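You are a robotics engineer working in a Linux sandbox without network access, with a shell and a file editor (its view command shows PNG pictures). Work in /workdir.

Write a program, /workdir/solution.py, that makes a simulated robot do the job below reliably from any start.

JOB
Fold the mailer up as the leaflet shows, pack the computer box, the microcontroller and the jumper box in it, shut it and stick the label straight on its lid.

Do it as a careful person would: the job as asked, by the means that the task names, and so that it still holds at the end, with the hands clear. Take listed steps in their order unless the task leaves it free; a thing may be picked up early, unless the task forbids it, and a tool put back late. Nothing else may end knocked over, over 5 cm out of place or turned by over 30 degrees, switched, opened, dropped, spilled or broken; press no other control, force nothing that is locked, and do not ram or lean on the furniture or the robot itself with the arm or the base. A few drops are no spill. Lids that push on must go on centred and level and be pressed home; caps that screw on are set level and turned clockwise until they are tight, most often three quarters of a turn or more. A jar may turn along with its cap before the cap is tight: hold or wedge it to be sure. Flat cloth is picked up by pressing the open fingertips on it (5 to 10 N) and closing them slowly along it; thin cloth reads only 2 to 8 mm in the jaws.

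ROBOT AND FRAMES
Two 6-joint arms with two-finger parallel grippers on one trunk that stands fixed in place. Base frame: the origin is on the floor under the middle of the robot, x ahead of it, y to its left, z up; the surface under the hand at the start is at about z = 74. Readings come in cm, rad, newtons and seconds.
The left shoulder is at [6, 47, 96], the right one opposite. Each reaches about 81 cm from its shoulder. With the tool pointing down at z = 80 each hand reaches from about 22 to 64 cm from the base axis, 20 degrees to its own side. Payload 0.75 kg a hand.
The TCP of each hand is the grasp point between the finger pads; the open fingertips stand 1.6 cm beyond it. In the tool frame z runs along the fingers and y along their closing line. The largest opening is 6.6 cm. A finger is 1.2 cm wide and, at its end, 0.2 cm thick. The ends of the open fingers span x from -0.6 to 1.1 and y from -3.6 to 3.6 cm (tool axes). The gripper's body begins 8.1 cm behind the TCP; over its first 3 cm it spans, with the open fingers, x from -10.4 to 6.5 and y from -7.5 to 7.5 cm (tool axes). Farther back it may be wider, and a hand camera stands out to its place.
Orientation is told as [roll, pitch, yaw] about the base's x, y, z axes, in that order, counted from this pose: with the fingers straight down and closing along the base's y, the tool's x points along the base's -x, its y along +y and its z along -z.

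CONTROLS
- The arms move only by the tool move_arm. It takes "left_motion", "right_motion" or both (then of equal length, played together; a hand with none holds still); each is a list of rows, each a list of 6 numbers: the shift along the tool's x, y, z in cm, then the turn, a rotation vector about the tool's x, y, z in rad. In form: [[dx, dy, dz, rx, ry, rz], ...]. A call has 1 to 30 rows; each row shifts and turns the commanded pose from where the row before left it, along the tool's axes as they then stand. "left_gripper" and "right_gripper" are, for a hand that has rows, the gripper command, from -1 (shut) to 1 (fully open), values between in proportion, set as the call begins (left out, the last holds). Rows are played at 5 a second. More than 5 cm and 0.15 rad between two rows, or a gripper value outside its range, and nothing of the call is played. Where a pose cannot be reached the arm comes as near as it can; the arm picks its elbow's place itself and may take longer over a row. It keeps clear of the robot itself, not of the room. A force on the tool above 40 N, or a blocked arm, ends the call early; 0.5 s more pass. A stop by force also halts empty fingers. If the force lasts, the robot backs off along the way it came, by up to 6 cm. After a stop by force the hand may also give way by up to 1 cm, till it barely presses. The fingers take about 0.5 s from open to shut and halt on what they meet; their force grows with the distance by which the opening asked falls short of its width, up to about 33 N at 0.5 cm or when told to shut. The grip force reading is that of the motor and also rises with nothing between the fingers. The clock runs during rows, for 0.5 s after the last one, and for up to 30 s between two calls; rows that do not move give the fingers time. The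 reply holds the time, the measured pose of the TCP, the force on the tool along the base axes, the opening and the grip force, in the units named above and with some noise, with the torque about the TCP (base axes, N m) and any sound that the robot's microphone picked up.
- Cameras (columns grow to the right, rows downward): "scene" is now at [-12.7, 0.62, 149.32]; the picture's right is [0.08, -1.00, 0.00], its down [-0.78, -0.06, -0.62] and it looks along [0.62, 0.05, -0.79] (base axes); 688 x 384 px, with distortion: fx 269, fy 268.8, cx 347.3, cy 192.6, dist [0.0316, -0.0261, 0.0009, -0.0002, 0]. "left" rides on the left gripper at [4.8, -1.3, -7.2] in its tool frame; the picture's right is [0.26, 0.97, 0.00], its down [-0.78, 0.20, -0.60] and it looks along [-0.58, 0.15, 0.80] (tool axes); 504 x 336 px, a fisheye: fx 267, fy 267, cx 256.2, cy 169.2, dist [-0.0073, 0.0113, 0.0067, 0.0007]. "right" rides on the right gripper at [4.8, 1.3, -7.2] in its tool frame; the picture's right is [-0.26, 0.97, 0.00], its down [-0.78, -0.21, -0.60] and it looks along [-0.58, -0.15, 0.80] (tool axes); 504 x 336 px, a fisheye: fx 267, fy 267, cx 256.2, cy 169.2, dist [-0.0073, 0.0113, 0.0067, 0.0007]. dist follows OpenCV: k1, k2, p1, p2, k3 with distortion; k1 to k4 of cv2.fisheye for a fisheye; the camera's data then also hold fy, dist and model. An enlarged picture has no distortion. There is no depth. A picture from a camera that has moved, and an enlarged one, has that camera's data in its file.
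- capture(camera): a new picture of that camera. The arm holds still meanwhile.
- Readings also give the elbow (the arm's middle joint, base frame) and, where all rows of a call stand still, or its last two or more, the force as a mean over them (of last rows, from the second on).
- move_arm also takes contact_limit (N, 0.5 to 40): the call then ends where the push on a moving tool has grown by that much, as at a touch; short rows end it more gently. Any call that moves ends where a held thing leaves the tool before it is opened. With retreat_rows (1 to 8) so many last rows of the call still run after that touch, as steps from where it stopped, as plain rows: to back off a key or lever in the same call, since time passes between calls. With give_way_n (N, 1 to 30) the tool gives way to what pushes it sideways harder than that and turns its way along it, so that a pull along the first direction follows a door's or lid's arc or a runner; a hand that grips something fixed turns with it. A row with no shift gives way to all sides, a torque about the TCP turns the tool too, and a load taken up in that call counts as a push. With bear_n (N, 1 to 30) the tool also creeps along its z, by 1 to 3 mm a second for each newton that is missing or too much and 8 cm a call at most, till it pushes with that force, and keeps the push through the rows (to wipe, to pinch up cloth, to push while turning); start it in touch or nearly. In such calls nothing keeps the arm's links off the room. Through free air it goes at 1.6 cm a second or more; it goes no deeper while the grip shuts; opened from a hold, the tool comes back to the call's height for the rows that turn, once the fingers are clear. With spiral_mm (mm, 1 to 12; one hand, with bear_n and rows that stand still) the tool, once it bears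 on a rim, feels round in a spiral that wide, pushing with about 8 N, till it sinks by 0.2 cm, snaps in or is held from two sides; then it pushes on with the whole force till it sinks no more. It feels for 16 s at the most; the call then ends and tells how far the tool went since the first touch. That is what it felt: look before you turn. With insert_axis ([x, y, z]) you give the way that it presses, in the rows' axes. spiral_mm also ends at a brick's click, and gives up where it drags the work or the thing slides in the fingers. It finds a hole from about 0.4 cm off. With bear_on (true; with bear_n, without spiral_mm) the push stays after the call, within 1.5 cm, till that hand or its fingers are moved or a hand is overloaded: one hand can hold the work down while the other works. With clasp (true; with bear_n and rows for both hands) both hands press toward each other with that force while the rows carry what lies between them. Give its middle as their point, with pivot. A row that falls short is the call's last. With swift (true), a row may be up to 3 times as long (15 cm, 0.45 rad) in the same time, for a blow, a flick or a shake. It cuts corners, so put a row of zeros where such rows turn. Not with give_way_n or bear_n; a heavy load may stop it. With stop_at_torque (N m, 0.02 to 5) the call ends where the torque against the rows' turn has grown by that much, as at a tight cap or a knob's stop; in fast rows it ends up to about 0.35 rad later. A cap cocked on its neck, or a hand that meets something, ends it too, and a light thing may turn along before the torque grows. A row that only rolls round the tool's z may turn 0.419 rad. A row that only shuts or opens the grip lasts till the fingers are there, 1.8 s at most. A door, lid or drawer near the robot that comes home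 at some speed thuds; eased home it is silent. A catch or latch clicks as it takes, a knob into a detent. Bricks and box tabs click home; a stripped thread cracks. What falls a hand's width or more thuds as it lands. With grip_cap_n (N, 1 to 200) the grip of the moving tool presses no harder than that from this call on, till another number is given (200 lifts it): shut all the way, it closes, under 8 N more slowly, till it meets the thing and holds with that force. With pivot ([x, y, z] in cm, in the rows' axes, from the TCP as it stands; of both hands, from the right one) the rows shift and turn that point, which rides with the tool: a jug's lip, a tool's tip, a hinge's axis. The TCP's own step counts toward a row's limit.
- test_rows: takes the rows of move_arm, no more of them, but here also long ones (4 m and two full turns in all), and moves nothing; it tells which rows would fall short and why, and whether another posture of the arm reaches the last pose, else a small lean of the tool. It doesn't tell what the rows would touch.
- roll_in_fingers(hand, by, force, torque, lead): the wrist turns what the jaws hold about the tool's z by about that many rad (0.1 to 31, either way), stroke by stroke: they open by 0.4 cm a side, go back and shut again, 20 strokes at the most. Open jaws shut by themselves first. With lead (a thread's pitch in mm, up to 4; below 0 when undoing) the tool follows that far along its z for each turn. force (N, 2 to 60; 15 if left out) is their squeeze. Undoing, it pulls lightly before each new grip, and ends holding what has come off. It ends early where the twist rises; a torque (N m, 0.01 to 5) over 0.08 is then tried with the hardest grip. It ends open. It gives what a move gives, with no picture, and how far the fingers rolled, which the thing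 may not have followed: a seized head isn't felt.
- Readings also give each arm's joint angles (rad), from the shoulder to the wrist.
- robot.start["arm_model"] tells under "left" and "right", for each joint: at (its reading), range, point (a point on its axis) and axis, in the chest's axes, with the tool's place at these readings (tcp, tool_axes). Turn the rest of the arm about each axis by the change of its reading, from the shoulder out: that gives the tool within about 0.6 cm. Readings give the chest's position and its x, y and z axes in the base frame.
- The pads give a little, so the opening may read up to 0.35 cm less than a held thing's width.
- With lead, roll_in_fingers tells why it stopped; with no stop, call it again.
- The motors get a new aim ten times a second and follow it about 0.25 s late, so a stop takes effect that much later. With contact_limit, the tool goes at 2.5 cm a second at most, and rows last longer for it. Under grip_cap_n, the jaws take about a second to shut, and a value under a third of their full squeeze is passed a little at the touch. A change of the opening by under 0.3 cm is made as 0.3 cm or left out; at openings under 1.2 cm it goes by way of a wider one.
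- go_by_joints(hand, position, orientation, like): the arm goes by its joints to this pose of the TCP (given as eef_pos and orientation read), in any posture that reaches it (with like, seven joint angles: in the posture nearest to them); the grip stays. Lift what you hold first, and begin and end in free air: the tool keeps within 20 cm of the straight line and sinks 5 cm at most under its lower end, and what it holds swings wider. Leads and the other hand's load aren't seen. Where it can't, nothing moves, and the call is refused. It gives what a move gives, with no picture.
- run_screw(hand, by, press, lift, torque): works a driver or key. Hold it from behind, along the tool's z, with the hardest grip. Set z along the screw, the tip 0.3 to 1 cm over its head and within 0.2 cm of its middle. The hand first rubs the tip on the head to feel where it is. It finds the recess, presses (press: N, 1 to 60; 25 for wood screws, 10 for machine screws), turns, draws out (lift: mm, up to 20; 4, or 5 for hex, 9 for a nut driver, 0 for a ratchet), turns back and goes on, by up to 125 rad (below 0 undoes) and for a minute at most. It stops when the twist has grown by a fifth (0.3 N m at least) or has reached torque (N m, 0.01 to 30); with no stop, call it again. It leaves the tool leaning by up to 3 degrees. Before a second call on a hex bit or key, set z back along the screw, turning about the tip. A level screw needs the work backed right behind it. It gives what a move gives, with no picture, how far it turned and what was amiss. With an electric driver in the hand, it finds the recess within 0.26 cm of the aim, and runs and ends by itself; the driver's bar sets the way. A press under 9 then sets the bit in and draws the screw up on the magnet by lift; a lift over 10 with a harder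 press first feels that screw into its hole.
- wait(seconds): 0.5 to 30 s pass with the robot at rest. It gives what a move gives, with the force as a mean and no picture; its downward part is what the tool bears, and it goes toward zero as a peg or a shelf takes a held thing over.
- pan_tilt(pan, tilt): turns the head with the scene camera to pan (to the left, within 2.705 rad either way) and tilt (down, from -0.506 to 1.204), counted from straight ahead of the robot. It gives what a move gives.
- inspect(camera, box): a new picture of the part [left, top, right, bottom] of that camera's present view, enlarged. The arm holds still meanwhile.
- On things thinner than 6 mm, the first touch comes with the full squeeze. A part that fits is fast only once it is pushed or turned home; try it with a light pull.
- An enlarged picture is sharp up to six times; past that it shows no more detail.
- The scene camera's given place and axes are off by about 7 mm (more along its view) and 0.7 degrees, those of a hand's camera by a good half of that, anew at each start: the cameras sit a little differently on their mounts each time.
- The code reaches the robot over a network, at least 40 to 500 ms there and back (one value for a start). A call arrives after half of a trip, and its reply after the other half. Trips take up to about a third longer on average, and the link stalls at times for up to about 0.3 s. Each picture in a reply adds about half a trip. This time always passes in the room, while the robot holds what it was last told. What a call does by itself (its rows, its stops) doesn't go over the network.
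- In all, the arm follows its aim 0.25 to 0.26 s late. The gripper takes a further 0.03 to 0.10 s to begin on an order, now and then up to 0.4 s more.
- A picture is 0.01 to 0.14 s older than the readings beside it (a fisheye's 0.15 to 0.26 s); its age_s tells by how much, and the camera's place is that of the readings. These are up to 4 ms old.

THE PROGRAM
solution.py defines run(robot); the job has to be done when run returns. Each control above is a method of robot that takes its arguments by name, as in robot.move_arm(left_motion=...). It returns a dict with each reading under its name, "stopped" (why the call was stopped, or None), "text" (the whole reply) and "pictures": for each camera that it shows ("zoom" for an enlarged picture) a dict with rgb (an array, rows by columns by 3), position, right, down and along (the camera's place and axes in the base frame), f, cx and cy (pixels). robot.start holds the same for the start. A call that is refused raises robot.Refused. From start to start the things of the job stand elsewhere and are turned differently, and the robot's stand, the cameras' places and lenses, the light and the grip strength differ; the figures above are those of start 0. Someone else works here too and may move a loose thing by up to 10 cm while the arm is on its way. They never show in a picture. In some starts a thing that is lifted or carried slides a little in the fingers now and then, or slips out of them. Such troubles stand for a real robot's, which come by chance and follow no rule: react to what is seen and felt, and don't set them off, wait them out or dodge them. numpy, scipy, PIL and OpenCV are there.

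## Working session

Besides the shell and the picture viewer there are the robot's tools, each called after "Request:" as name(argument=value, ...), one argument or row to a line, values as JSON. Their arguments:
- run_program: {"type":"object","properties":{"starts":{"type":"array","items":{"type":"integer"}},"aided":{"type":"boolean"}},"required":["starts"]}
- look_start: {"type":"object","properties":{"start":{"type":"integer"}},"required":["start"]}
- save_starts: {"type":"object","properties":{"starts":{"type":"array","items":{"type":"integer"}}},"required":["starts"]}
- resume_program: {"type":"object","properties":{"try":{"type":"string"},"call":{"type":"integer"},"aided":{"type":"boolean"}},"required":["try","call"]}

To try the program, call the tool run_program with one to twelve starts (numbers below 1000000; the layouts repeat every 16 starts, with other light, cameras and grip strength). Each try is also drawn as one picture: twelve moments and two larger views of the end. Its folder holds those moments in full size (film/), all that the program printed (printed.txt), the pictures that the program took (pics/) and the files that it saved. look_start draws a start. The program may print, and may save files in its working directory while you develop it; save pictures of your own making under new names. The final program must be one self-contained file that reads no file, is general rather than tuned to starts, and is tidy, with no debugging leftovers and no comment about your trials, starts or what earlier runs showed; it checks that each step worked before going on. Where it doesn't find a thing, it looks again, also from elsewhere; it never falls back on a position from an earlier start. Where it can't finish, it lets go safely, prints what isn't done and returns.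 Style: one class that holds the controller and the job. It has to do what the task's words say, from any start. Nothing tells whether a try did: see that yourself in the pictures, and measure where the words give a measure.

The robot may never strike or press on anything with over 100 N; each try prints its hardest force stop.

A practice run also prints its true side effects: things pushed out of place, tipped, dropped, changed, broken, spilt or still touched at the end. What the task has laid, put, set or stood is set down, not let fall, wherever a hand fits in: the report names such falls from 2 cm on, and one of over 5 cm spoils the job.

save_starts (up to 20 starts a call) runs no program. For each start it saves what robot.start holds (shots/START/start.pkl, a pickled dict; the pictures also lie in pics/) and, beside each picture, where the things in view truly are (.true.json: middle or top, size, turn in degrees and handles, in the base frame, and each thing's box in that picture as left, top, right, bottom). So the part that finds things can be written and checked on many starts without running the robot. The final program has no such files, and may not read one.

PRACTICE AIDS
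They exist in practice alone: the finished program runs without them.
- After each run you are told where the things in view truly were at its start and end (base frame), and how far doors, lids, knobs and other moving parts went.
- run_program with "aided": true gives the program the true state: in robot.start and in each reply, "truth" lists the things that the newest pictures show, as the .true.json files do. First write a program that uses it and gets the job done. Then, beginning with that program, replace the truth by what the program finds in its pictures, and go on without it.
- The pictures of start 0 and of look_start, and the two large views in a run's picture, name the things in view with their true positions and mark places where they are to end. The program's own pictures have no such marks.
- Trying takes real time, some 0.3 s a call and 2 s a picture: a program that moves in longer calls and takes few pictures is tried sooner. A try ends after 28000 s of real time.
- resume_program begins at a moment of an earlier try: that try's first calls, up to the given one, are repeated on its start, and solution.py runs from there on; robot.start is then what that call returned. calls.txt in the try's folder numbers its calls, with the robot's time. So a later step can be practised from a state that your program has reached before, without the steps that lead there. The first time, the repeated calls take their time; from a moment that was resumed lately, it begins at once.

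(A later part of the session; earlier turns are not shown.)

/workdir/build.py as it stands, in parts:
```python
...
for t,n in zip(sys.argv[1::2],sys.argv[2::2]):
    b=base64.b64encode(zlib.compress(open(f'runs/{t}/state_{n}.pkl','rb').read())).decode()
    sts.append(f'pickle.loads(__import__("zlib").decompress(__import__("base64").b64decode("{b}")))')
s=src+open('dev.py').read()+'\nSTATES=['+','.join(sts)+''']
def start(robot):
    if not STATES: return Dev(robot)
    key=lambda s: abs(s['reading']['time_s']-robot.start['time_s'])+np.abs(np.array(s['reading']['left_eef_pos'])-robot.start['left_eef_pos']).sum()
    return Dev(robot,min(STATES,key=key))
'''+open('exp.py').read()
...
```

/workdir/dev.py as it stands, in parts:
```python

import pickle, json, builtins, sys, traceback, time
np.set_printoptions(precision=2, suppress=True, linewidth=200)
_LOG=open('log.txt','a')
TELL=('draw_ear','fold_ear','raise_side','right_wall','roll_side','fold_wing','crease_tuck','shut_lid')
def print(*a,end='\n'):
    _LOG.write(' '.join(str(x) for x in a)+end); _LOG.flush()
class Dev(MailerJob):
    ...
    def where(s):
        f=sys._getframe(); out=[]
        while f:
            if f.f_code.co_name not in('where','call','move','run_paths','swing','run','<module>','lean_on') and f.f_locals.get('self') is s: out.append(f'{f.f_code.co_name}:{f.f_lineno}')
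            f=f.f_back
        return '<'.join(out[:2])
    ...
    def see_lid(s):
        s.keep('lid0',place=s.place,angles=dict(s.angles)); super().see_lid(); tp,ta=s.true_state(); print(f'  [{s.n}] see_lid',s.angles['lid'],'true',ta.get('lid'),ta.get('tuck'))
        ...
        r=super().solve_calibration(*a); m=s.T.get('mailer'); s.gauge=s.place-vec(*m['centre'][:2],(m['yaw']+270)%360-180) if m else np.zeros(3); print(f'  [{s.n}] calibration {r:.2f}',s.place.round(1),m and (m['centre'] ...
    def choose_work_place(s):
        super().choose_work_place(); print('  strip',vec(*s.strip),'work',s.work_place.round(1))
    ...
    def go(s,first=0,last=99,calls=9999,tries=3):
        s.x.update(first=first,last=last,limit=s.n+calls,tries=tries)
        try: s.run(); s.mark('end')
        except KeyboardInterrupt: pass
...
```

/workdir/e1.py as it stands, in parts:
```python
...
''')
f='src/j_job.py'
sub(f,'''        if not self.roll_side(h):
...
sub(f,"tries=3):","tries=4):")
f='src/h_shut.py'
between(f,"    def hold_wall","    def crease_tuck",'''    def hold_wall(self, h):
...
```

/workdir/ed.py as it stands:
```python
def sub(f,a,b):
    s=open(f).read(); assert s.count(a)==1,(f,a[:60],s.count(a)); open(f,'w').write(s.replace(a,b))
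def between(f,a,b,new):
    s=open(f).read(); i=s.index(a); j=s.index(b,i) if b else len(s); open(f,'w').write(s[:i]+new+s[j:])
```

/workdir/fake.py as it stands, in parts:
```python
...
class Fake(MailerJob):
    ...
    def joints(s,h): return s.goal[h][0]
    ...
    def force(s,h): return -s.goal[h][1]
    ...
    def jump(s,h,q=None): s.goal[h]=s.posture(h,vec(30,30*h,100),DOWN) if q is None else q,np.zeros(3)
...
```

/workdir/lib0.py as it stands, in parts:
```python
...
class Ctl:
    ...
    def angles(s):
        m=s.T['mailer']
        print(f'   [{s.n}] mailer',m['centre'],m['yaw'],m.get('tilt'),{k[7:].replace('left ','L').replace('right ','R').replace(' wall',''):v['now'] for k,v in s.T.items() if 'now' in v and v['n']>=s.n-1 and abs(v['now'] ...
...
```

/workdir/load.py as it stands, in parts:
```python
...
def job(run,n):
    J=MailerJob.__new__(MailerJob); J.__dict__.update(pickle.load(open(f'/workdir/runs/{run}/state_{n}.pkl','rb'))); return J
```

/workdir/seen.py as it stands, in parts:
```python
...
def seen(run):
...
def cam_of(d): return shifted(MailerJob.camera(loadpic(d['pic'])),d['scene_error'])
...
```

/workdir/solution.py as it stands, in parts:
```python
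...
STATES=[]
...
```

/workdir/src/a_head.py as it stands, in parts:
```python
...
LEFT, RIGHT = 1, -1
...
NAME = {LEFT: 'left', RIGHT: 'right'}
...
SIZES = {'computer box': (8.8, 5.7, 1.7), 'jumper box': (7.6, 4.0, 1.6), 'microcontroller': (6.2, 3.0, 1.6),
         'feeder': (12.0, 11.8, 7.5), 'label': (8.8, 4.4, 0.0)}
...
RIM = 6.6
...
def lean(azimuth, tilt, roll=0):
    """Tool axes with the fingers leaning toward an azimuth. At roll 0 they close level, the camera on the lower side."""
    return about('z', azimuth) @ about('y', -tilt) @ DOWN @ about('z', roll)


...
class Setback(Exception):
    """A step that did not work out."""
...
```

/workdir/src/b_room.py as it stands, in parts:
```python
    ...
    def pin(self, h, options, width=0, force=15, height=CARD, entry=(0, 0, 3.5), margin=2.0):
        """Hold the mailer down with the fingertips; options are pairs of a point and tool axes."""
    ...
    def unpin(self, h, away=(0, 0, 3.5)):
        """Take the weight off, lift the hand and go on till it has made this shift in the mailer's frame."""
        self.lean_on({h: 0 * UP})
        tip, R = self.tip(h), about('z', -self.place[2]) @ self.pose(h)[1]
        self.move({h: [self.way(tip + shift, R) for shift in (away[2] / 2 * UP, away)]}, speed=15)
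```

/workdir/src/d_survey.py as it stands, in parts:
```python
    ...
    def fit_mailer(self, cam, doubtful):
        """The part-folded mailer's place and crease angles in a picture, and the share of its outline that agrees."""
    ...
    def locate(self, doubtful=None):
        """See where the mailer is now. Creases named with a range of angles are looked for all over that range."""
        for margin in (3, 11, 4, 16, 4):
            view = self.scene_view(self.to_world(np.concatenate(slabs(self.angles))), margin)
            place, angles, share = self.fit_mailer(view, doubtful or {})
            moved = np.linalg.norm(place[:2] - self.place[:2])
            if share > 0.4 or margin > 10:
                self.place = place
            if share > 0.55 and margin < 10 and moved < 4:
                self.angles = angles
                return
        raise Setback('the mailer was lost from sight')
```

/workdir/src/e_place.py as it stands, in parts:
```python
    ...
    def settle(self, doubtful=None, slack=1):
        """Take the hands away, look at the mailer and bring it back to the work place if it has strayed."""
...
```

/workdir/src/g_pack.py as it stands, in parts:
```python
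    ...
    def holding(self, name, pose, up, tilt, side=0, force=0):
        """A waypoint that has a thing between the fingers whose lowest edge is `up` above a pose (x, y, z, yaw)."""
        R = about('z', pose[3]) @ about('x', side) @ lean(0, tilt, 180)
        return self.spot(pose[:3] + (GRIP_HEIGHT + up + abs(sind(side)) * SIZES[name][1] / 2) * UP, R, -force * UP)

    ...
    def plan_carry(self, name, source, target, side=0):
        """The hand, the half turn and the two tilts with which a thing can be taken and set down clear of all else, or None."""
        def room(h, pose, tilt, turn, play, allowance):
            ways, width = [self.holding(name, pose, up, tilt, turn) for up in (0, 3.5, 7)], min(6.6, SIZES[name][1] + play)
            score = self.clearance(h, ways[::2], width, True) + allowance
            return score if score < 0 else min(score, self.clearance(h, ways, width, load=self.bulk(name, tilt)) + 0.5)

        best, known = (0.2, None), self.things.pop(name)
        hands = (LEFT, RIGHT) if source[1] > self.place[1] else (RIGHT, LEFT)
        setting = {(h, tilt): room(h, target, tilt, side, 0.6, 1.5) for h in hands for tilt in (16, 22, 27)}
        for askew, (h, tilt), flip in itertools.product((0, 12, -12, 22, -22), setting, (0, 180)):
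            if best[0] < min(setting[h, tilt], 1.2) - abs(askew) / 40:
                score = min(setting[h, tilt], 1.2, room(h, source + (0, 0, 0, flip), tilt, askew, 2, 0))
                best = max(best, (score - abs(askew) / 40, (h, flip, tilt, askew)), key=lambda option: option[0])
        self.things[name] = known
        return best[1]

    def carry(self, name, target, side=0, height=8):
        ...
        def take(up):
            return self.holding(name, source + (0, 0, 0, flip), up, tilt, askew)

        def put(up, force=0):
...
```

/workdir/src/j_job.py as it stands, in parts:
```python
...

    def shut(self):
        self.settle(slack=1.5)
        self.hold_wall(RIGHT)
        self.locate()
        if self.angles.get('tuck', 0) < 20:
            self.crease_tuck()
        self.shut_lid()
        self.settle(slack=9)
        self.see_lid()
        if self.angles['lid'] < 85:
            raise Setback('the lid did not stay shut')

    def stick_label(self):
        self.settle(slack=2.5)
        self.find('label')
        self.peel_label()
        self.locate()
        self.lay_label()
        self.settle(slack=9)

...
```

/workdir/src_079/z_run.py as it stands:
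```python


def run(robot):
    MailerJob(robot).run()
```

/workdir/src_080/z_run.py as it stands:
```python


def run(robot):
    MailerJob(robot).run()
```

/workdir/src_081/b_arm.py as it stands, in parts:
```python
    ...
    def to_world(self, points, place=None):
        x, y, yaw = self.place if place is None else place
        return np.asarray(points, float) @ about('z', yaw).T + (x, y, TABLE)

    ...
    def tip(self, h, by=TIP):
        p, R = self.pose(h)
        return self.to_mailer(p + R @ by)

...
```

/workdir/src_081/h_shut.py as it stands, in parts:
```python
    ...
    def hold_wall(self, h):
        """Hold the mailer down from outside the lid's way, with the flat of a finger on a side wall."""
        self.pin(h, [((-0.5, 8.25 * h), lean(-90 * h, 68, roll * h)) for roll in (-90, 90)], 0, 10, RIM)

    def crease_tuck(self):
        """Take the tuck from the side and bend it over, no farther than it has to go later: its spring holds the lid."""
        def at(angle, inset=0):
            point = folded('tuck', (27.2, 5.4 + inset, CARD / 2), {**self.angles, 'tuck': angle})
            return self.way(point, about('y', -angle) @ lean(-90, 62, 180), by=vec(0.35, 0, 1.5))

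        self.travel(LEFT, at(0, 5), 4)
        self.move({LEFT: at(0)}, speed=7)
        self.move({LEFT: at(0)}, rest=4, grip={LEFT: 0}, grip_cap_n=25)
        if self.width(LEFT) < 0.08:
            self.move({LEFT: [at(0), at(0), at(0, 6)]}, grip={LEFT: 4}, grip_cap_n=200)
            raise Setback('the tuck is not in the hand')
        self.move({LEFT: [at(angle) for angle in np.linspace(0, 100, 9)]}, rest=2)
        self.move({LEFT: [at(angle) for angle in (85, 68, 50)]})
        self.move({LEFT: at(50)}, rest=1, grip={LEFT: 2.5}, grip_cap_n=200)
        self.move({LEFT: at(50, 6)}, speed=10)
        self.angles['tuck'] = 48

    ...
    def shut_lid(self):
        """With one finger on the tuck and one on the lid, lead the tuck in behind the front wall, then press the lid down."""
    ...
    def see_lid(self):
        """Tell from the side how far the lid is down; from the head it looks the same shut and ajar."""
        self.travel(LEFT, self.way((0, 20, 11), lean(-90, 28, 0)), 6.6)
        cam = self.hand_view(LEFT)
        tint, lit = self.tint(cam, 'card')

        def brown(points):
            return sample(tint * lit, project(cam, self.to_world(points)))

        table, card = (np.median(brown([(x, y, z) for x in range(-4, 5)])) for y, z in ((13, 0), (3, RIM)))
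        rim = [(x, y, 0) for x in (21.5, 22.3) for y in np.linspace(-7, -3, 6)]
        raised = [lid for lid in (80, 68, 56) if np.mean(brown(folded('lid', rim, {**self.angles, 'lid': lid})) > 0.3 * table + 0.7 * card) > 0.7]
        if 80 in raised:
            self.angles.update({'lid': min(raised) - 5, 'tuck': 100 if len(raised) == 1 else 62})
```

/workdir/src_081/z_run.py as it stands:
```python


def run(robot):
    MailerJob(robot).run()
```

View /workdir/tmp/b.png

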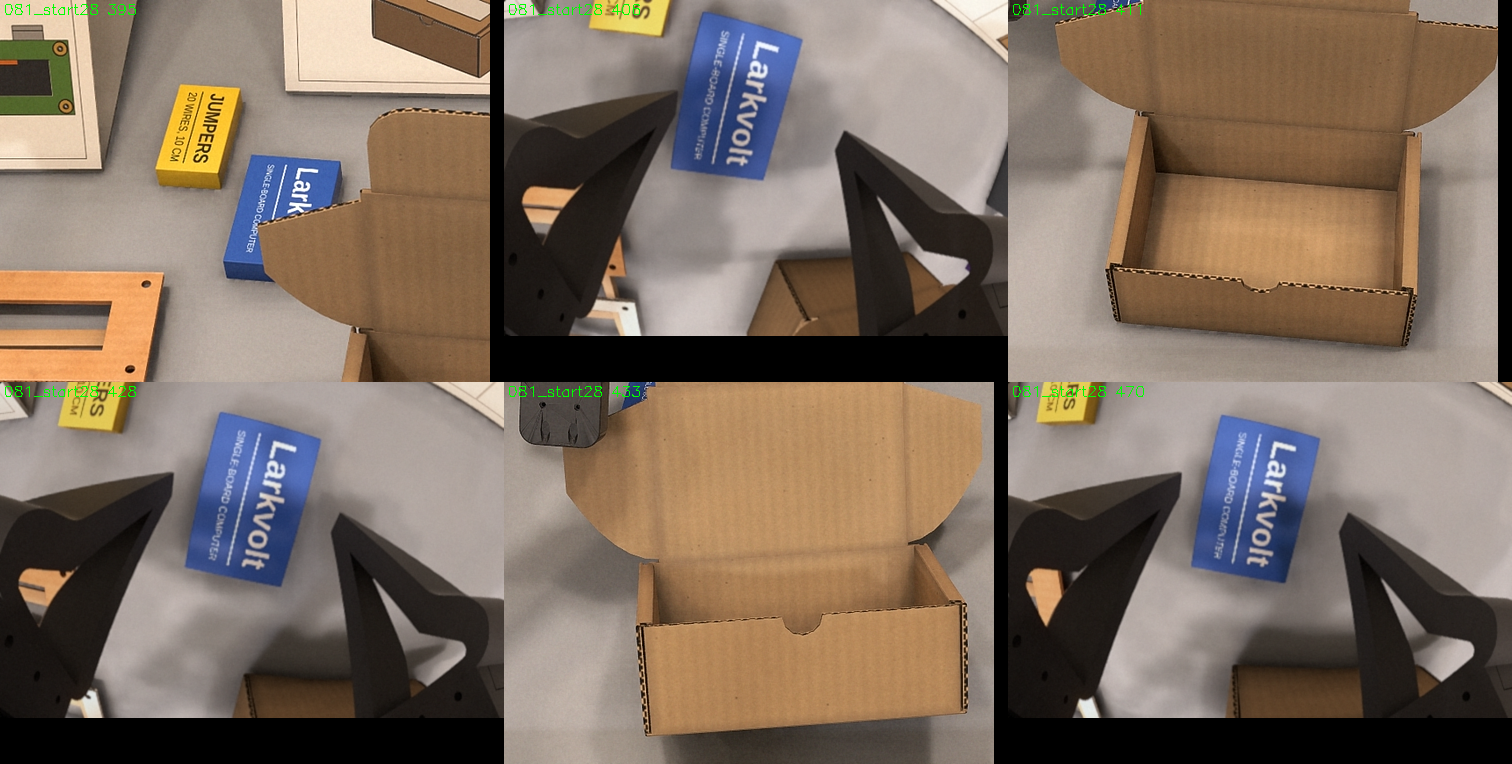

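```bash
cd /workdir && python3 - <<'E'
from ed import sub, between
sub('src/g_pack.py','''        for askew, (h, tilt), flip in itertools.product((0, 12, -12, 22, -22), setting, (0, 180)):
            if best[0] < min(setting[h, tilt], 1.2) - abs(askew) / 40:
                score = min(setting[h, tilt], 1.2, room(h, source + (0, 0, 0, flip), tilt, askew, 2, 0))
                best = max(best, (score - abs(askew) / 40, (h, flip, tilt, askew)), key=lambda option: option[0])
''','''        for way, (h, tilt), flip in itertools.product((0, 1, -1), setting, (0, 180)):
            askew, most = way * 42 / SIZES[name][1], min(setting[h, tilt], 1.3)
            if best[0] < most - 0.6 * abs(way):
                score = min(most, room(h, source + (0, 0, 0, flip), tilt, askew, 2, 0)) - 0.6 * abs(way)
                best = max(best, (score, (h, flip, tilt, askew)), key=lambda option: option[0])
''')
sub('src/g_pack.py','''            return self.holding(name, source + (0, 0, 0, flip), up, tilt, askew)
''','''            return self.holding(name, source + (0, 0, 0, flip), up - 0.25 * bool(askew), tilt, askew)
''')
E
OMP_NUM_THREADS=1 timeout 550 python3 t49.py 0 | grep -v ", 0.0) "; OMP_NUM_THREADS=1 timeout 550 python3 t49.py 1 2 3 4 5 6 7 8 9 10 11 12
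```

```text
21/0 micr [ 32. -21.  -7.] (-1, 180, 16, -14.0) 0.1s
28/0 comp [54. 12. -6.] (1, 0, 16, -7.368421052631579) 0.1s
38/0 micr [ 42. -21. -97.] drag h-1 [-2.  3.] z[ 0.1  0.1 -1. ] M[34.  3. -6.] L[ 49. -22.] 1.0s
42/0 micr [ 29. -19. -22.] (-1, 180, 16, -14.0) 0.1s
42/0 jump [67. 17. 20.] drag h1 [-7.  0.] z[ 0.5 -0.5 -0.8] M[34.  6. -6.] L[ 44. -17.] 0.3s
45/0 micr [ 42. -14. -96.] drag h-1 [-3.  2.] z[ 0.1  0.1 -1. ] M[34.  6. -6.] L[ 49. -17.] 2.3s
0 direct of 36
17/1 micr [ 38. -40. -22.] drag h-1 [3. 2.] z[ 0.2  0.  -1. ] M[34. -1. -6.] L[ 49. -33.] 0.4s
34/1 micr [ 31. -24.  19.] drag h-1 [2. 3.] z[ 0.2  0.  -1. ] M[33.  6. -6.] L[ 42. -17.] 0.4s
47/1 micr [ 36. -30. -31.] drag h-1 [2. 3.] z[ 0.2  0.  -1. ] M[34.  4. -6.] L[ 46. -22.] 0.4s
17/2 jump [64.  4. -5.] drag h1 [0. 7.] z[ 0.5 -0.5 -0.8] M[34. -1. -6.] L[ 49. -33.] 0.9s
36/2 jump [56. 34. 87.] drag h1 [ 0. -4.] z[ 0.2  0.  -1. ] M[34.  6. -6.] L[ 43. -17.] 0.3s
17/3 comp [ 47.   8. -73.] drag h1 [6. 4.] z[ 0.  -0.6 -0.8] M[34. -1. -6.] L[ 49. -33.] 2.9s
39/3 comp [ 46.  21. -64.] drag h1 [4. 0.] z[ 0.  -0.2 -1. ] M[33.  6. -6.] L[ 40. -16.] 0.6s
28/5 jump [55. 13.  5.] drag h1 [4. 0.] z[ 0.5 -0.5 -0.8] M[34. -1. -6.] L[ 44. -33.] 0.5s
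17/7 micr [ 45. -34. -26.] drag h-1 [-2.  3.] z[ 0.6  0.  -0.8] M[34. -1. -6.] L[ 49. -33.] 1.0s
25/7 micr [ 35. -25. -24.] drag h-1 [2. 3.] z[ 0.2  0.  -1. ] M[34.  6. -6.] L[ 47. -18.] 0.4s
36/7 micr [ 33. -25. -39.] drag h-1 [2. 3.] z[ 0.2  0.  -1. ] M[34.  6. -6.] L[ 43. -17.] 0.4s
28/9 comp [60.  7. -1.] drag h1 [-2.  3.] z[ 0.5 -0.5 -0.8] M[34. -1. -6.] L[ 44. -33.] 0.3s
17/10 micr [ 43. -41. -25.] drag h-1 [0. 4.] z[ 0.2  0.  -1. ] M[34. -1. -6.] L[ 49. -33.] 0.5s
25/10 micr [ 43. -12. -18.] drag h-1 [-7.  0.] z[ 0.6  0.  -0.8] M[34.  6. -6.] L[ 47. -18.] 2.4s
47/10 micr [ 48. -31.  -6.] NONE M[34.  4. -6.] L[ 46. -22.] 0.2s
17/11 jump [57.  5. 17.] drag h1 [2. 3.] z[ 0.5 -0.5 -0.8] M[34. -1. -6.] L[ 49. -33.] 0.6s
128 direct of 144
```

```bash
cd /workdir && python3 - <<'E'
from ed import sub, between
sub('src/g_pack.py',"askew, most = way * 42 / SIZES[name][1], min(setting[h, tilt], 1.3)","askew, most = way * np.interp(SIZES[name][1], [3, 5.5], [14, 0]), min(setting[h, tilt], 1.3)")
between('src/h_shut.py','''        self.pin(h, [((-0.5, 8.25 * h)''','''    def crease_tuck''','''        for y in (8.25, 7.75, 7.3):
            self.pin(h, [((-0.5, y * h), lean(-90 * h, 68, roll * h)) for roll in (-90, 90)], 0, 10, RIM)
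            if self.tip(h)[2] > RIM - 0.8:
                return
            self.unpin(h, (0, 1.5 * h, 6))
        raise Setback('the finger missed the side wall')

''')
E
cat > t47.py <<'E'
from seen import *
for run in ['081_start38']+[f'081_start{s}' for s in (17,21,25,32,34,39,45,47)]:
    D=[d for d in seen(run) if d['kind']=='mailer' and d['angles'].get('lid',0)>80][:1]
    st=sorted(int(re.findall(r'_(\d+)\.pkl',f)[0]) for f in glob.glob(f'runs/{run}/state_*.pkl'))
    for d in D:
        J=job(run,max(n for n in st if n<=d['n'])); J.place=d['place']; J.angles=dict(d['angles']); cam=cam_of(d)
        for db in ({},{'lid':(0,90)},{'lid':(0,90),'tuck':(30,90)}):
            p,a,sh=J.fit_mailer(cam,db); print(run,d['n'],(p-d['tp']-J.gauge).round(1),round(sh,2),round(a.get('lid')),round(a['tuck']),end=' | ')
        print(d['ta'].get('lid'))
E
OMP_NUM_THREADS=1 python3 t47.py
```

```text
081_start38 583 [-0.   0.1  0.3] 0.53 90 90 | 081_start38 583 [-0.   0.1  0.3] 0.58 59 90 | 081_start38 583 [-0.   0.1  0.3] 0.58 59 90 | None
081_start17 494 [-0.1 -0.1 -0.4] 0.63 90 90 | 081_start17 494 [-0.  -0.1 -0.5] 0.94 90 90 | 081_start17 494 [-0.  -0.1 -0.5] 0.93 90 90 | None
081_start21 512 [-0.1 -0.1 -0.5] 0.62 90 90 | 081_start21 512 [-0.1 -0.1 -0.4] 0.91 90 90 | 081_start21 512 [-0.1 -0.1 -0.4] 0.91 90 90 | None
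081_start25 506 [ 0.   0.1 -0.5] 0.64 90 90 | 081_start25 506 [ 0.   0.1 -0.4] 0.9 86 90 | 081_start25 506 [ 0.   0.1 -0.4] 0.9 86 90 | None
081_start32 520 [-0.4  0.   0.1] 0.6 90 90 | 081_start32 520 [-0.2  0.  -0.1] 0.85 90 90 | 081_start32 520 [-0.2  0.  -0.1] 0.85 90 90 | None
081_start34 573 [-0.1  0.1  0.4] 0.61 90 90 | 081_start34 573 [-0.1  0.1  0.4] 0.71 90 90 | 081_start34 573 [-0.1  0.1  0.4] 0.71 90 90 | None
081_start39 504 [-0.1  0.  -0.7] 0.62 90 90 | 081_start39 504 [-0.1  0.  -0.6] 0.78 95 90 | 081_start39 504 [-0.1  0.  -0.6] 0.78 92 90 | None
081_start45 525 [-0.   0.1  0.5] 0.64 90 90 | 081_start45 525 [-0.   0.1  0.6] 0.9 90 90 | 081_start45 525 [-0.   0.1  0.6] 0.9 90 90 | None
081_start47 513 [-0.4 -0.1  0. ] 0.72 90 90 | 081_start47 513 [-0.4 -0.1  0. ] 0.72 90 90 | 081_start47 513 [-0.4 -0.1  0. ] 0.72 90 90 | None
```

```bash
cd /workdir && python3 - <<'E'
from ed import sub, between
sub('src/d_survey.py',"""        for margin in (3, 11, 4, 16, 4):
""","""        for margin, enough in ((3, 0.55), (11, 1), (4, 0.5), (16, 1), (4, 0.42)):
""")
sub('src/d_survey.py',"if share > 0.55 and margin < 10 and moved < 4:","if share > enough and moved < 4:")
sub('src/h_shut.py',"""        if 80 in raised:
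            self.angles.update({'lid': min(raised) - 5, 'tuck': 100 if len(raised) == 1 else 62})
""","""        if self.angles['lid'] > 45:
            self.angles['lid'] = min(self.angles['lid'], min(raised) - 5) if 80 in raised else 90
        self.angles['tuck'] = 90 if self.angles['lid'] > 70 else 45
""")
sub('src/h_shut.py',"self.to_world(points)))\n","self.to_world(points)))\n") if 0 else None
between('src/j_job.py','    def shut(self):','    def stick_label','''    def shut(self):
        self.settle(slack=1.5 if self.angles.get('lid', 0) < 30 else 9)
        self.hold_wall(RIGHT)
        self.locate()
        if self.angles.get('tuck', 0) < 20:
            self.crease_tuck()
            self.locate()
        self.shut_lid()
        self.settle({'lid': (0, 90)}, slack=9)
        self.see_lid()
        if self.angles['lid'] < 85:
            raise Setback('the lid did not stay shut')

''')
sub('build.py',"""    b=base64.b64encode(zlib.compress(open(f'runs/{t}/state_{n}.pkl','rb').read())).decode()
""","""    import pickle
    n,_,m=n.partition(':'); st=pickle.load(open(f'runs/{t}/state_{n}.pkl','rb')); st['x']['tag']=f'{t} {m or n}'; st['x']['stale']=bool(m)
    if m: st['n']=int(m); st['reading']['time_s']=[float(l.split()[1]) for l in open(f'runs/{t}/calls.txt') if l.split()[0]==m][0]
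    b=base64.b64encode(zlib.compress(pickle.dumps(st))).decode()
""")
sub('build.py',"+np.abs(np.array(s['reading']['left_eef_pos'])-robot.start['left_eef_pos']).sum()\n    return Dev(robot,min(STATES,key=key))","+0.01*np.abs(np.array(s['reading']['left_eef_pos'])-robot.start['left_eef_pos']).sum()\n    c=Dev(robot,min(STATES,key=key))\n    if c.x['stale']:\n        for h in NAME: c.jump(h,c.joints(h))\n    return c")
sub('dev.py',"    def choose_work_place(s):","""    def pin(s,h,options,*a,**k):
        super().pin(h,options,*a,**k)
        if 'hold_wall' in s.where(): print(f'  [{s.n}] hold_wall tip',s.tip(h).round(2),s.force(h))
    def choose_work_place(s):""")
E
grep -n "def where" -A6 dev.py | head; cat > exp.py <<'E'
@guarded
def run(c):
    tag=c.x['tag']
    if tag=='081_start36 415': c.go(13,14,calls=90)
    elif tag=='081_start28 390': c.go(12,13,calls=90)
    elif tag=='081_start38 550': c.go(17,18,calls=90)
    else:
        c.watch=('shut_lid',); c.angles.update(lid=90,tuck=90); c.settle({'lid':(0,90)},slack=9); c.see_lid(); c.go(17,18,calls=120)
E
python3 build.py 081_start36 402:415 081_start28 390 081_start38 550 081_start38 550:582; sed -n '413,416p' runs/081_start36/calls.txt; sed -n '579,584p' runs/081_start38/calls.txt
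```

```text
28:    def where(s):
29-        f=sys._getframe(); out=[]
30-        while f:
31-            if f.f_code.co_name not in('where','call','move','run_paths','swing','run','<module>','lean_on') and f.f_locals.get('self') is s: out.append(f'{f.f_code.co_name}:{f.f_lineno}')
32-            f=f.f_back
33-        return '<'.join(out[:2])
34-    def move(s,ways,*a,**k):
413 881.7 s move_arm
414 883.0 s move_arm
415 888.1 s move_arm
416 888.3 s inspect
579 1123.8 s move_arm
580 1123.8 s inspect
581 1127.3 s move_arm
582 1130.7 s move_arm
583 1130.8 s inspect
584 1131.0 s inspect
```

```bash
cd /workdir && ls && cat exp.py && wc -l src/*.py && cat build.py
```

```text
an1.py
an2.py
an3.py
an4.py
an5.py
an6.py
an7.py
an8.py
an9.py
build.py
chk.py
dev.py
dev_old.py
e1.py
ed.py
exp.py
fake.py
lg.sh
lib0.py
load.py
log.txt
lr.sh
mont.py
off1.py
pics
pp.py
runs
seen.py
shots
solution.py
src
src_077
src_078
src_079
src_080
src_081
start0
t1.py
t10.py
t11.py
t12.py
t13.py
t14.py
t15.py
t16.py
t17.py
t18.py
t19.py
t2.py
t20.py
t21.py
t22.py
t23.py
t24.py
t25.py
t26.py
t27.py
t28.py
t29.py
t3.py
t30.py
t31.py
t32.py
t33.py
t34.py
t35.py
t36.py
t37.py
t38.py
t4.py
t40.py
t41.py
t42.py
t43.py
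t44.py
t45.py
t46.py
t47.py
t48.py
t49.py
t5.py
t50.py
t6.py
t7.py
t8.py
t9.py
tmp
top.py
vis0.py
@guarded
def run(c):
    tag=c.x['tag']
    if tag=='081_start36 415': c.go(13,14,calls=90)
    elif tag=='081_start28 390': c.go(12,13,calls=90)
    elif tag=='081_start38 550': c.go(17,18,calls=90)
    else:
        c.watch=('shut_lid',); c.angles.update(lid=90,tuck=90); c.settle({'lid':(0,90)},slack=9); c.see_lid(); c.go(17,18,calls=120)
  187 src/a_head.py
  232 src/b_arm.py
  155 src/b_room.py
  222 src/c_see.py
  167 src/d_survey.py
  121 src/e_place.py
  217 src/f_fold.py
  112 src/g_pack.py
  116 src/h_shut.py
   72 src/i_label.py
  176 src/j_job.py
    4 src/z_run.py
 1781 total
import sys,glob,base64,zlib
src=''.join(open(f).read() for f in sorted(glob.glob('src/[a-y]_*.py')))
if sys.argv[1:2]==['final']:
    open('solution.py','w').write(src+open('src/z_run.py').read()); sys.exit()
sts=[]
for t,n in zip(sys.argv[1::2],sys.argv[2::2]):
    import pickle
    n,_,m=n.partition(':'); st=pickle.load(open(f'runs/{t}/state_{n}.pkl','rb')); st['x']['tag']=f'{t} {m or n}'; st['x']['stale']=bool(m)
    if m: st['n']=int(m); st['reading']['time_s']=[float(l.split()[1]) for l in open(f'runs/{t}/calls.txt') if l.split()[0]==m][0]
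    b=base64.b64encode(zlib.compress(pickle.dumps(st))).decode()
    sts.append(f'pickle.loads(__import__("zlib").decompress(__import__("base64").b64decode("{b}")))')
s=src+open('dev.py').read()+'\nSTATES=['+','.join(sts)+''']
def start(robot):
    if not STATES: return Dev(robot)
    key=lambda s: abs(s['reading']['time_s']-robot.start['time_s'])+0.01*np.abs(np.array(s['reading']['left_eef_pos'])-robot.start['left_eef_pos']).sum()
    c=Dev(robot,min(STATES,key=key))
    if c.x['stale']:
        for h in NAME: c.jump(h,c.joints(h))
    return c
'''+open('exp.py').read()
compile(s,'solution.py','exec'); open('solution.py','w').write(s)
```

Request:
resume_program(
  try="081_start36",
  call=415,
  aided=true,
)

```text
start 36: the program ran to its end; ended at 955 s after 32 calls; force stops 0; side effects: none; picture: runs/082_start36/film.png
truly, at the start (base frame, cm): mailer middle [28.7, 8.8, 74.1], turned -102.0 degrees; computer box middle [45.1, 25.6, 74.8], turned -96.0 degrees; mailer inside top [29.1, 8.7, 74.3], turned -102.0 degrees; microcontroller middle [36.0, -11.7, 74.8], turned -26.0 degrees; jumper box middle [57.1, 28.2, 74.8], turned -155.0 degrees; label middle [42.7, -17.6, 81.6], turned -83.0 degrees; mailer right outer wall middle [26.2, -2.9, 74.1], turned to -0.0 degrees (shut 90.0, open 0.0); mailer right wall top middle [25.5, -6.3, 74.1], turned to 0.0 degrees (shut 90.0, open 0.0); mailer right back ear middle [34.9, -3.7, 74.1], turned to 0.0 degrees (shut 90.0, open 0.0); mailer right inner wall middle [24.8, -9.7, 74.1], turned to 0.0 degrees (shut 90.0, open 0.0); mailer left wall top middle [31.9, 24.0, 74.1], turned to 0.0 degrees (shut 90.0, open 0.0); mailer left outer wall middle [31.2, 20.6, 74.1], turned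 to -0.0 degrees (shut 90.0, open 0.0); mailer left inner wall middle [32.6, 27.3, 74.1], turned to 0.0 degrees (shut 90.0, open 0.0); mailer left back ear middle [39.4, 17.8, 74.1], turned to 0.0 degrees (shut 90.0, open 0.0); mailer right front ear middle [17.9, -0.1, 74.1], turned to -0.0 degrees (shut 90.0, open 0.0); mailer back wall middle [37.3, 7.0, 74.1], turned to -0.0 degrees (shut 90.0, open 0.0)
truly, at the end (base frame, cm): mailer middle [33.4, 6.9, 74.1], turned -93.0 degrees; computer box middle [33.8, 9.1, 75.1], turned 177.0 degrees; mailer inside top [33.8, 6.8, 74.3], turned -93.0 degrees; microcontroller middle [33.6, 2.5, 75.1], turned -6.0 degrees; jumper box middle [59.7, 28.0, 74.8], turned 84.0 degrees; label middle [42.7, -17.6, 81.6], turned -83.0 degrees; white frame sheet middle [33.5, 42.0, 75.4], turned -92.0 degrees; red thumb nut middle [37.5, -37.8, 79.3], turned -90.0 degrees; sheet rest middle [39.0, 42.0, 74.6], turned -90.0 degrees; brown spacer sheet middle [44.5, 42.0, 75.4], turned -91.0 degrees; brass thumb nut middle [28.5, 54.2, 75.4], turned 90.0 degrees; battery case lid middle [37.5, -44.0, 79.7], turned -90.0 degrees; scorched cell middle [47.0, -30.1, 75.9], turned -90.0 degrees; cell middle [47.0, -35.1, 75.9], turned -90.0 degrees; battery case middle [37.5, -44.0, 77.2], turned -90.0 degrees; label feeder middle [48.7, -16.8, 77.7], turned -83.0 degrees
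truly, parts that move: mailer right outer wall turns from 90 (shut) to 0 (open) degrees: -0 at the start, -0 to 90.5 on the way, 89.6 at the end; mailer right wall top turns from 90 (shut) to 0 (open) degrees: 0 at the start, -0.3 to 100.2 on the way, 86.9 at the end; mailer right back ear turns from 90 (shut) to 0 (open) degrees: 0 at the start, -22.4 to 149.8 on the way, 89.5 at the end; mailer right inner wall turns from 90 (shut) to 0 (open) degrees: 0 at the start, -0.2 to 109.4 on the way, 92.5 at the end; mailer left wall top turns from 90 (shut) to 0 (open) degrees: 0 at the start, -0.2 to 100 on the way, 90 at the end; mailer left outer wall turns from 90 (shut) to 0 (open) degrees: -0 at the start, -0 to 90.4 on the way, 89.6 at the end; mailer left inner wall turns from 90 (shut) to 0 (open) degrees: 0 at the start, 0 to 109.8 on the way, 89.3 at the end; mailer left back ear turns from 90 (shut) to 0 (open) degrees: 0 at the start, -27.2 to 146.9 on the way, 89.5 at the end
```

Request:
resume_program(
  try="081_start28",
  call=390,
  aided=true,
)

```text
start 28: the program ran to its end; ended at 827 s after 36 calls; force stops 1, the hardest at 42 N; side effects: none; picture: runs/083_start28/film.png
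truly, at the start (base frame, cm): mailer middle [30.0, -12.3, 74.1], turned -88.0 degrees; computer box middle [44.0, 10.6, 74.8], turned -100.0 degrees; mailer inside top [30.4, -12.3, 74.3], turned -88.0 degrees; microcontroller middle [32.5, -36.2, 74.8], turned -4.0 degrees; jumper box middle [57.4, 8.4, 74.8], turned -175.0 degrees; label middle [43.5, -33.3, 81.6], turned -87.0 degrees; mailer left back ear middle [38.2, -0.9, 74.1], turned to 0.0 degrees (shut 90.0, open 0.0); mailer left outer wall middle [29.5, -0.3, 74.1], turned to -0.0 degrees (shut 90.0, open 0.0); mailer left wall top middle [29.3, 3.2, 74.1], turned to 0.0 degrees (shut 90.0, open 0.0); label feeder middle [49.6, -32.9, 77.7], turned -87.0 degrees; mailer right back ear middle [39.1, -22.9, 74.1], turned to 0.0 degrees (shut 90.0, open 0.0); mailer right wall top middle [30.7, -27.8, 74.1], turned to 0.0 degrees (shut 90.0, open 0.0); mailer left inner wall middle [29.2, 6.6, 74.1], turned to 0.0 degrees (shut 90.0, open 0.0); mailer right inner wall middle [30.8, -31.2, 74.1], turned to 0.0 degrees (shut 90.0, open 0.0); mailer right outer wall middle [30.5, -24.3, 74.1], turned to -0.0 degrees (shut 90.0, open 0.0); mailer left lid wing middle [47.0, -1.5, 74.1], turned to 0.0 degrees (shut 90.0, open 0.0)
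truly, at the end (base frame, cm): mailer middle [33.8, -1.0, 74.1], turned -96.0 degrees; computer box middle [34.2, 1.2, 75.1], turned 175.0 degrees; mailer inside top [34.2, -1.1, 74.3], turned -96.0 degrees; microcontroller middle [32.5, -36.2, 74.8], turned -4.0 degrees; jumper box middle [60.3, 18.5, 74.8], turned 175.0 degrees; label middle [43.5, -33.3, 81.6], turned -87.0 degrees; red thumb nut middle [37.5, -52.8, 79.3], turned -90.0 degrees; white frame sheet middle [33.5, 27.0, 75.4], turned -92.0 degrees; battery case lid middle [37.5, -59.0, 79.7], turned -90.0 degrees; sheet rest middle [39.0, 27.0, 74.6], turned -90.0 degrees; brass thumb nut middle [28.5, 39.2, 75.4], turned 90.0 degrees; battery case middle [37.5, -59.0, 77.2], turned -90.0 degrees; brown spacer sheet middle [44.5, 27.0, 75.4], turned -91.0 degrees; scorched cell middle [47.0, -45.0, 75.9], turned -90.0 degrees; brass thumb nut middle [28.5, 43.4, 75.4], turned 90.0 degrees; cell middle [47.0, -50.0, 75.9], turned -90.0 degrees
truly, parts that move: mailer left back ear turns from 90 (shut) to 0 (open) degrees: 0 at the start, -27.4 to 144.3 on the way, 89.5 at the end; mailer left outer wall turns from 90 (shut) to 0 (open) degrees: -0 at the start, -0 to 90.5 on the way, 89.6 at the end; mailer left wall top turns from 90 (shut) to 0 (open) degrees: 0 at the start, -0.2 to 99.8 on the way, 92.4 at the end; mailer right back ear turns from 90 (shut) to 0 (open) degrees: 0 at the start, -21.3 to 148.8 on the way, 89.5 at the end; mailer right wall top turns from 90 (shut) to 0 (open) degrees: 0 at the start, -0.3 to 99.9 on the way, 83.3 at the end; mailer left inner wall turns from 90 (shut) to 0 (open) degrees: 0 at the start, 0 to 110.1 on the way, 87 at the end; mailer right inner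 wall turns from 90 (shut) to 0 (open) degrees: 0 at the start, 0 to 110.7 on the way, 96 at the end; mailer right outer wall turns from 90 (shut) to 0 (open) degrees: -0 at the start, -0.1 to 90.5 on the way, 89.6 at the end
```

Request:
resume_program(
  try="081_start38",
  call=550,
  aided=true,
)

```text
start 38: the program ran to its end; ended at 1142 s after 42 calls; force stops 0; side effects: none; picture: runs/084_start38/film.png
truly, at the start (base frame, cm): mailer middle [35.8, 6.2, 74.1], turned -102.0 degrees; computer box middle [48.6, 22.6, 74.8], turned -92.0 degrees; mailer inside top [36.2, 6.1, 74.3], turned -102.0 degrees; microcontroller middle [36.8, -19.7, 74.8], turned 127.0 degrees; jumper box middle [58.8, 24.8, 74.8], turned -96.0 degrees; label middle [48.1, -22.2, 81.6], turned -84.0 degrees; mailer left outer wall middle [38.4, 17.9, 74.1], turned to -0.0 degrees (shut 90.0, open 0.0); mailer left wall top middle [39.1, 21.3, 74.1], turned to 0.0 degrees (shut 90.0, open 0.0); mailer left inner wall middle [39.8, 24.7, 74.1], turned to 0.0 degrees (shut 90.0, open 0.0); mailer left front ear middle [29.7, 18.8, 74.1], turned to -0.0 degrees (shut 90.0, open 0.0); mailer left back ear middle [46.6, 15.1, 74.1], turned to 0.0 degrees (shut 90.0, open 0.0); mailer front wall middle [27.2, 8.1, 74.1], turned to 0.0 degrees (shut 90.0, open 0.0); mailer right front ear middle [25.0, -2.7, 74.1], turned to -0.0 degrees (shut 90.0, open 0.0); white frame sheet middle [38.5, 37.0, 75.4], turned -92.0 degrees; mailer right outer wall middle [33.2, -5.5, 74.1], turned to -0.0 degrees (shut 90.0, open 0.0); mailer right wall top middle [32.5, -8.9, 74.1], turned to 0.0 degrees (shut 90.0, open 0.0)
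truly, at the end (base frame, cm): mailer middle [33.6, 5.3, 74.1], turned -99.0 degrees; label middle [48.1, -22.2, 81.6], turned -84.0 degrees; mailer left wall top middle [34.8, 13.7, 80.5], turned to 82.7 degrees (shut 90.0, open 0.0); mailer left outer wall middle [34.9, 14.1, 77.3], turned to 89.6 degrees (shut 90.0, open 0.0); mailer left inner wall middle [34.8, 13.3, 77.4], turned to 96.6 degrees (shut 90.0, open 0.0); mailer left lid wing middle [34.8, 12.8, 77.9], turned to 92.0 degrees (shut 90.0, open 0.0); mailer left front ear middle [31.7, 14.2, 77.2], turned to 89.5 degrees (shut 90.0, open 0.0); white frame sheet middle [38.5, 37.0, 75.4], turned -92.0 degrees; sheet rest middle [44.0, 37.0, 74.6], turned -90.0 degrees; brown spacer sheet middle [49.5, 37.0, 75.4], turned -91.0 degrees; mailer lid middle [33.6, 5.3, 80.2], turned to 91.4 degrees (shut 90.0, open 0.0); mailer back wall middle [39.1, 4.5, 77.3], turned to 91.0 degrees (shut 90.0, open 0.0); red thumb nut middle [42.5, -42.8, 79.3], turned -90.0 degrees; mailer tuck flap middle [28.3, 6.1, 77.2], turned to 88.2 degrees (shut 90.0, open 0.0); mailer front wall middle [28.0, 6.1, 77.3], turned to 89.4 degrees (shut 90.0, open 0.0); brass thumb nut middle [33.5, 49.2, 75.4], turned 90.0 degrees
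truly, parts that move: mailer left outer wall turns from 90 (shut) to 0 (open) degrees: -0 at the start, -0 to 90.5 on the way, 89.6 at the end; mailer left wall top turns from 90 (shut) to 0 (open) degrees: 0 at the start, -0.2 to 99.3 on the way, 82.7 at the end; mailer left inner wall turns from 90 (shut) to 0 (open) degrees: 0 at the start, 0 to 109.7 on the way, 96.6 at the end; mailer left front ear turns from 90 (shut) to 0 (open) degrees: -0 at the start, -26.3 to 158.4 on the way, 89.5 at the end; mailer left back ear turns from 90 (shut) to 0 (open) degrees: 0 at the start, -29.5 to 141.9 on the way, 89.5 at the end; mailer front wall turns from 90 (shut) to 0 (open) degrees: 0 at the start, 0 to 109.9 on the way, 89.4 at the end; mailer right front ear turns from 90 (shut) to 0 (open) degrees: -0 at the start, -22.4 to 157.1 on the way, 89.5 at the end; mailer right outer wall turns from 90 (shut) to 0 (open) degrees: -0 at the start, -0.1 to 90.4 on the way, 89.6 at the end
```

Request:
resume_program(
  try="081_start38",
  call=582,
  aided=true,
)

```text
start 38: the program ran to its end; ended at 1342 s after 124 calls; force stops 0; side effects: none; picture: runs/085_start38/film.png
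truly, at the start (base frame, cm): mailer middle [35.8, 6.2, 74.1], turned -102.0 degrees; computer box middle [48.6, 22.6, 74.8], turned -92.0 degrees; mailer inside top [36.2, 6.1, 74.3], turned -102.0 degrees; microcontroller middle [36.8, -19.7, 74.8], turned 127.0 degrees; jumper box middle [58.8, 24.8, 74.8], turned -96.0 degrees; label middle [48.1, -22.2, 81.6], turned -84.0 degrees; mailer left outer wall middle [38.4, 17.9, 74.1], turned to -0.0 degrees (shut 90.0, open 0.0); mailer left wall top middle [39.1, 21.3, 74.1], turned to 0.0 degrees (shut 90.0, open 0.0); mailer left inner wall middle [39.8, 24.7, 74.1], turned to 0.0 degrees (shut 90.0, open 0.0); mailer left front ear middle [29.7, 18.8, 74.1], turned to -0.0 degrees (shut 90.0, open 0.0); mailer left back ear middle [46.6, 15.1, 74.1], turned to 0.0 degrees (shut 90.0, open 0.0); mailer front wall middle [27.2, 8.1, 74.1], turned to 0.0 degrees (shut 90.0, open 0.0); mailer right front ear middle [25.0, -2.7, 74.1], turned to -0.0 degrees (shut 90.0, open 0.0); white frame sheet middle [38.5, 37.0, 75.4], turned -92.0 degrees; mailer right outer wall middle [33.2, -5.5, 74.1], turned to -0.0 degrees (shut 90.0, open 0.0); mailer right wall top middle [32.5, -8.9, 74.1], turned to 0.0 degrees (shut 90.0, open 0.0)
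truly, at the end (base frame, cm): mailer middle [37.5, 3.7, 74.1], turned -120.0 degrees; microcontroller middle [36.3, -0.5, 75.1], turned 151.0 degrees; label middle [48.1, -22.2, 81.6], turned -84.0 degrees; white frame sheet middle [38.5, 37.0, 75.4], turned -92.0 degrees; sheet rest middle [44.0, 37.0, 74.6], turned -90.0 degrees; red thumb nut middle [42.5, -42.8, 79.3], turned -90.0 degrees; brass thumb nut middle [33.5, 49.2, 75.4], turned 90.0 degrees; brown spacer sheet middle [49.5, 37.0, 75.4], turned -91.0 degrees; mailer tuck flap middle [32.0, 6.9, 86.4], turned to 36.9 degrees (shut 90.0, open 0.0); mailer left lid wing middle [41.0, 10.6, 81.6], turned to 91.8 degrees (shut 90.0, open 0.0); mailer left wall top middle [41.7, 11.2, 80.5], turned to 82.8 degrees (shut 90.0, open 0.0); mailer right wall top middle [33.3, -3.7, 80.4], turned to 90.5 degrees (shut 90.0, open 0.0); brass thumb nut middle [33.5, 53.4, 75.4], turned 90.0 degrees; mailer right lid wing middle [33.5, -2.5, 81.6], turned to 97.2 degrees (shut 90.0, open 0.0); scorched cell middle [52.0, -35.1, 75.9], turned -90.0 degrees; battery case lid middle [42.5, -49.0, 79.7], turned -90.0 degrees
truly, parts that move: mailer left outer wall turns from 90 (shut) to 0 (open) degrees: -0 at the start, -0 to 89.6 on the way, 89.6 at the end; mailer left wall top turns from 90 (shut) to 0 (open) degrees: 0 at the start, 0 to 82.8 on the way, 82.8 at the end; mailer left inner wall turns from 90 (shut) to 0 (open) degrees: 0 at the start, 0 to 96.6 on the way, 96.5 at the end; mailer left front ear turns from 90 (shut) to 0 (open) degrees: -0 at the start, -0 to 89.5 on the way, 89.5 at the end; mailer left back ear turns from 90 (shut) to 0 (open) degrees: 0 at the start, 0 to 0 on the way, 0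 at the end; mailer front wall turns from 90 (shut) to 0 (open) degrees: 0 at the start, 0 to 91.2 on the way, 90.8 at the end; mailer right front ear turns from 90 (shut) to 0 (open) degrees: -0 at the start, -0 to 90.1 on the way, 90 at the end; mailer right outer wall turns from 90 (shut) to 0 (open) degrees: -0 at the start, -0 to 90.4 on the way, 89.6 at the end
```

```bash
cd /workdir && cat lg.sh && for r in 082_start36 083_start28 084_start38; do echo == $r; grep -E "NOTE|setback|BAD|Not done|job is done|mark" runs/$r/printed.txt | cut -c1-170; done; echo == 085; cut -c1-170 runs/085_start38/printed.txt | head -150
```

```text
#!/bin/bash
# lg.sh run start [from-pattern]: compact log
f=/workdir/runs/$1_start$2/log.txt
sed -n "/${3:-mark}/,\$p" $f | sed -E 's/ cpu=[0-9]+//; s/ +/ /g; s/\[ /[/g; s/left hand out of reach, approached as far as the arm can/L OOR/; s/right hand out of reach, approached as far as the arm can/R OOR/' | cut -c1-${4:-200}
== 082_start36
== 083_start28
== 084_start38
== 085
```

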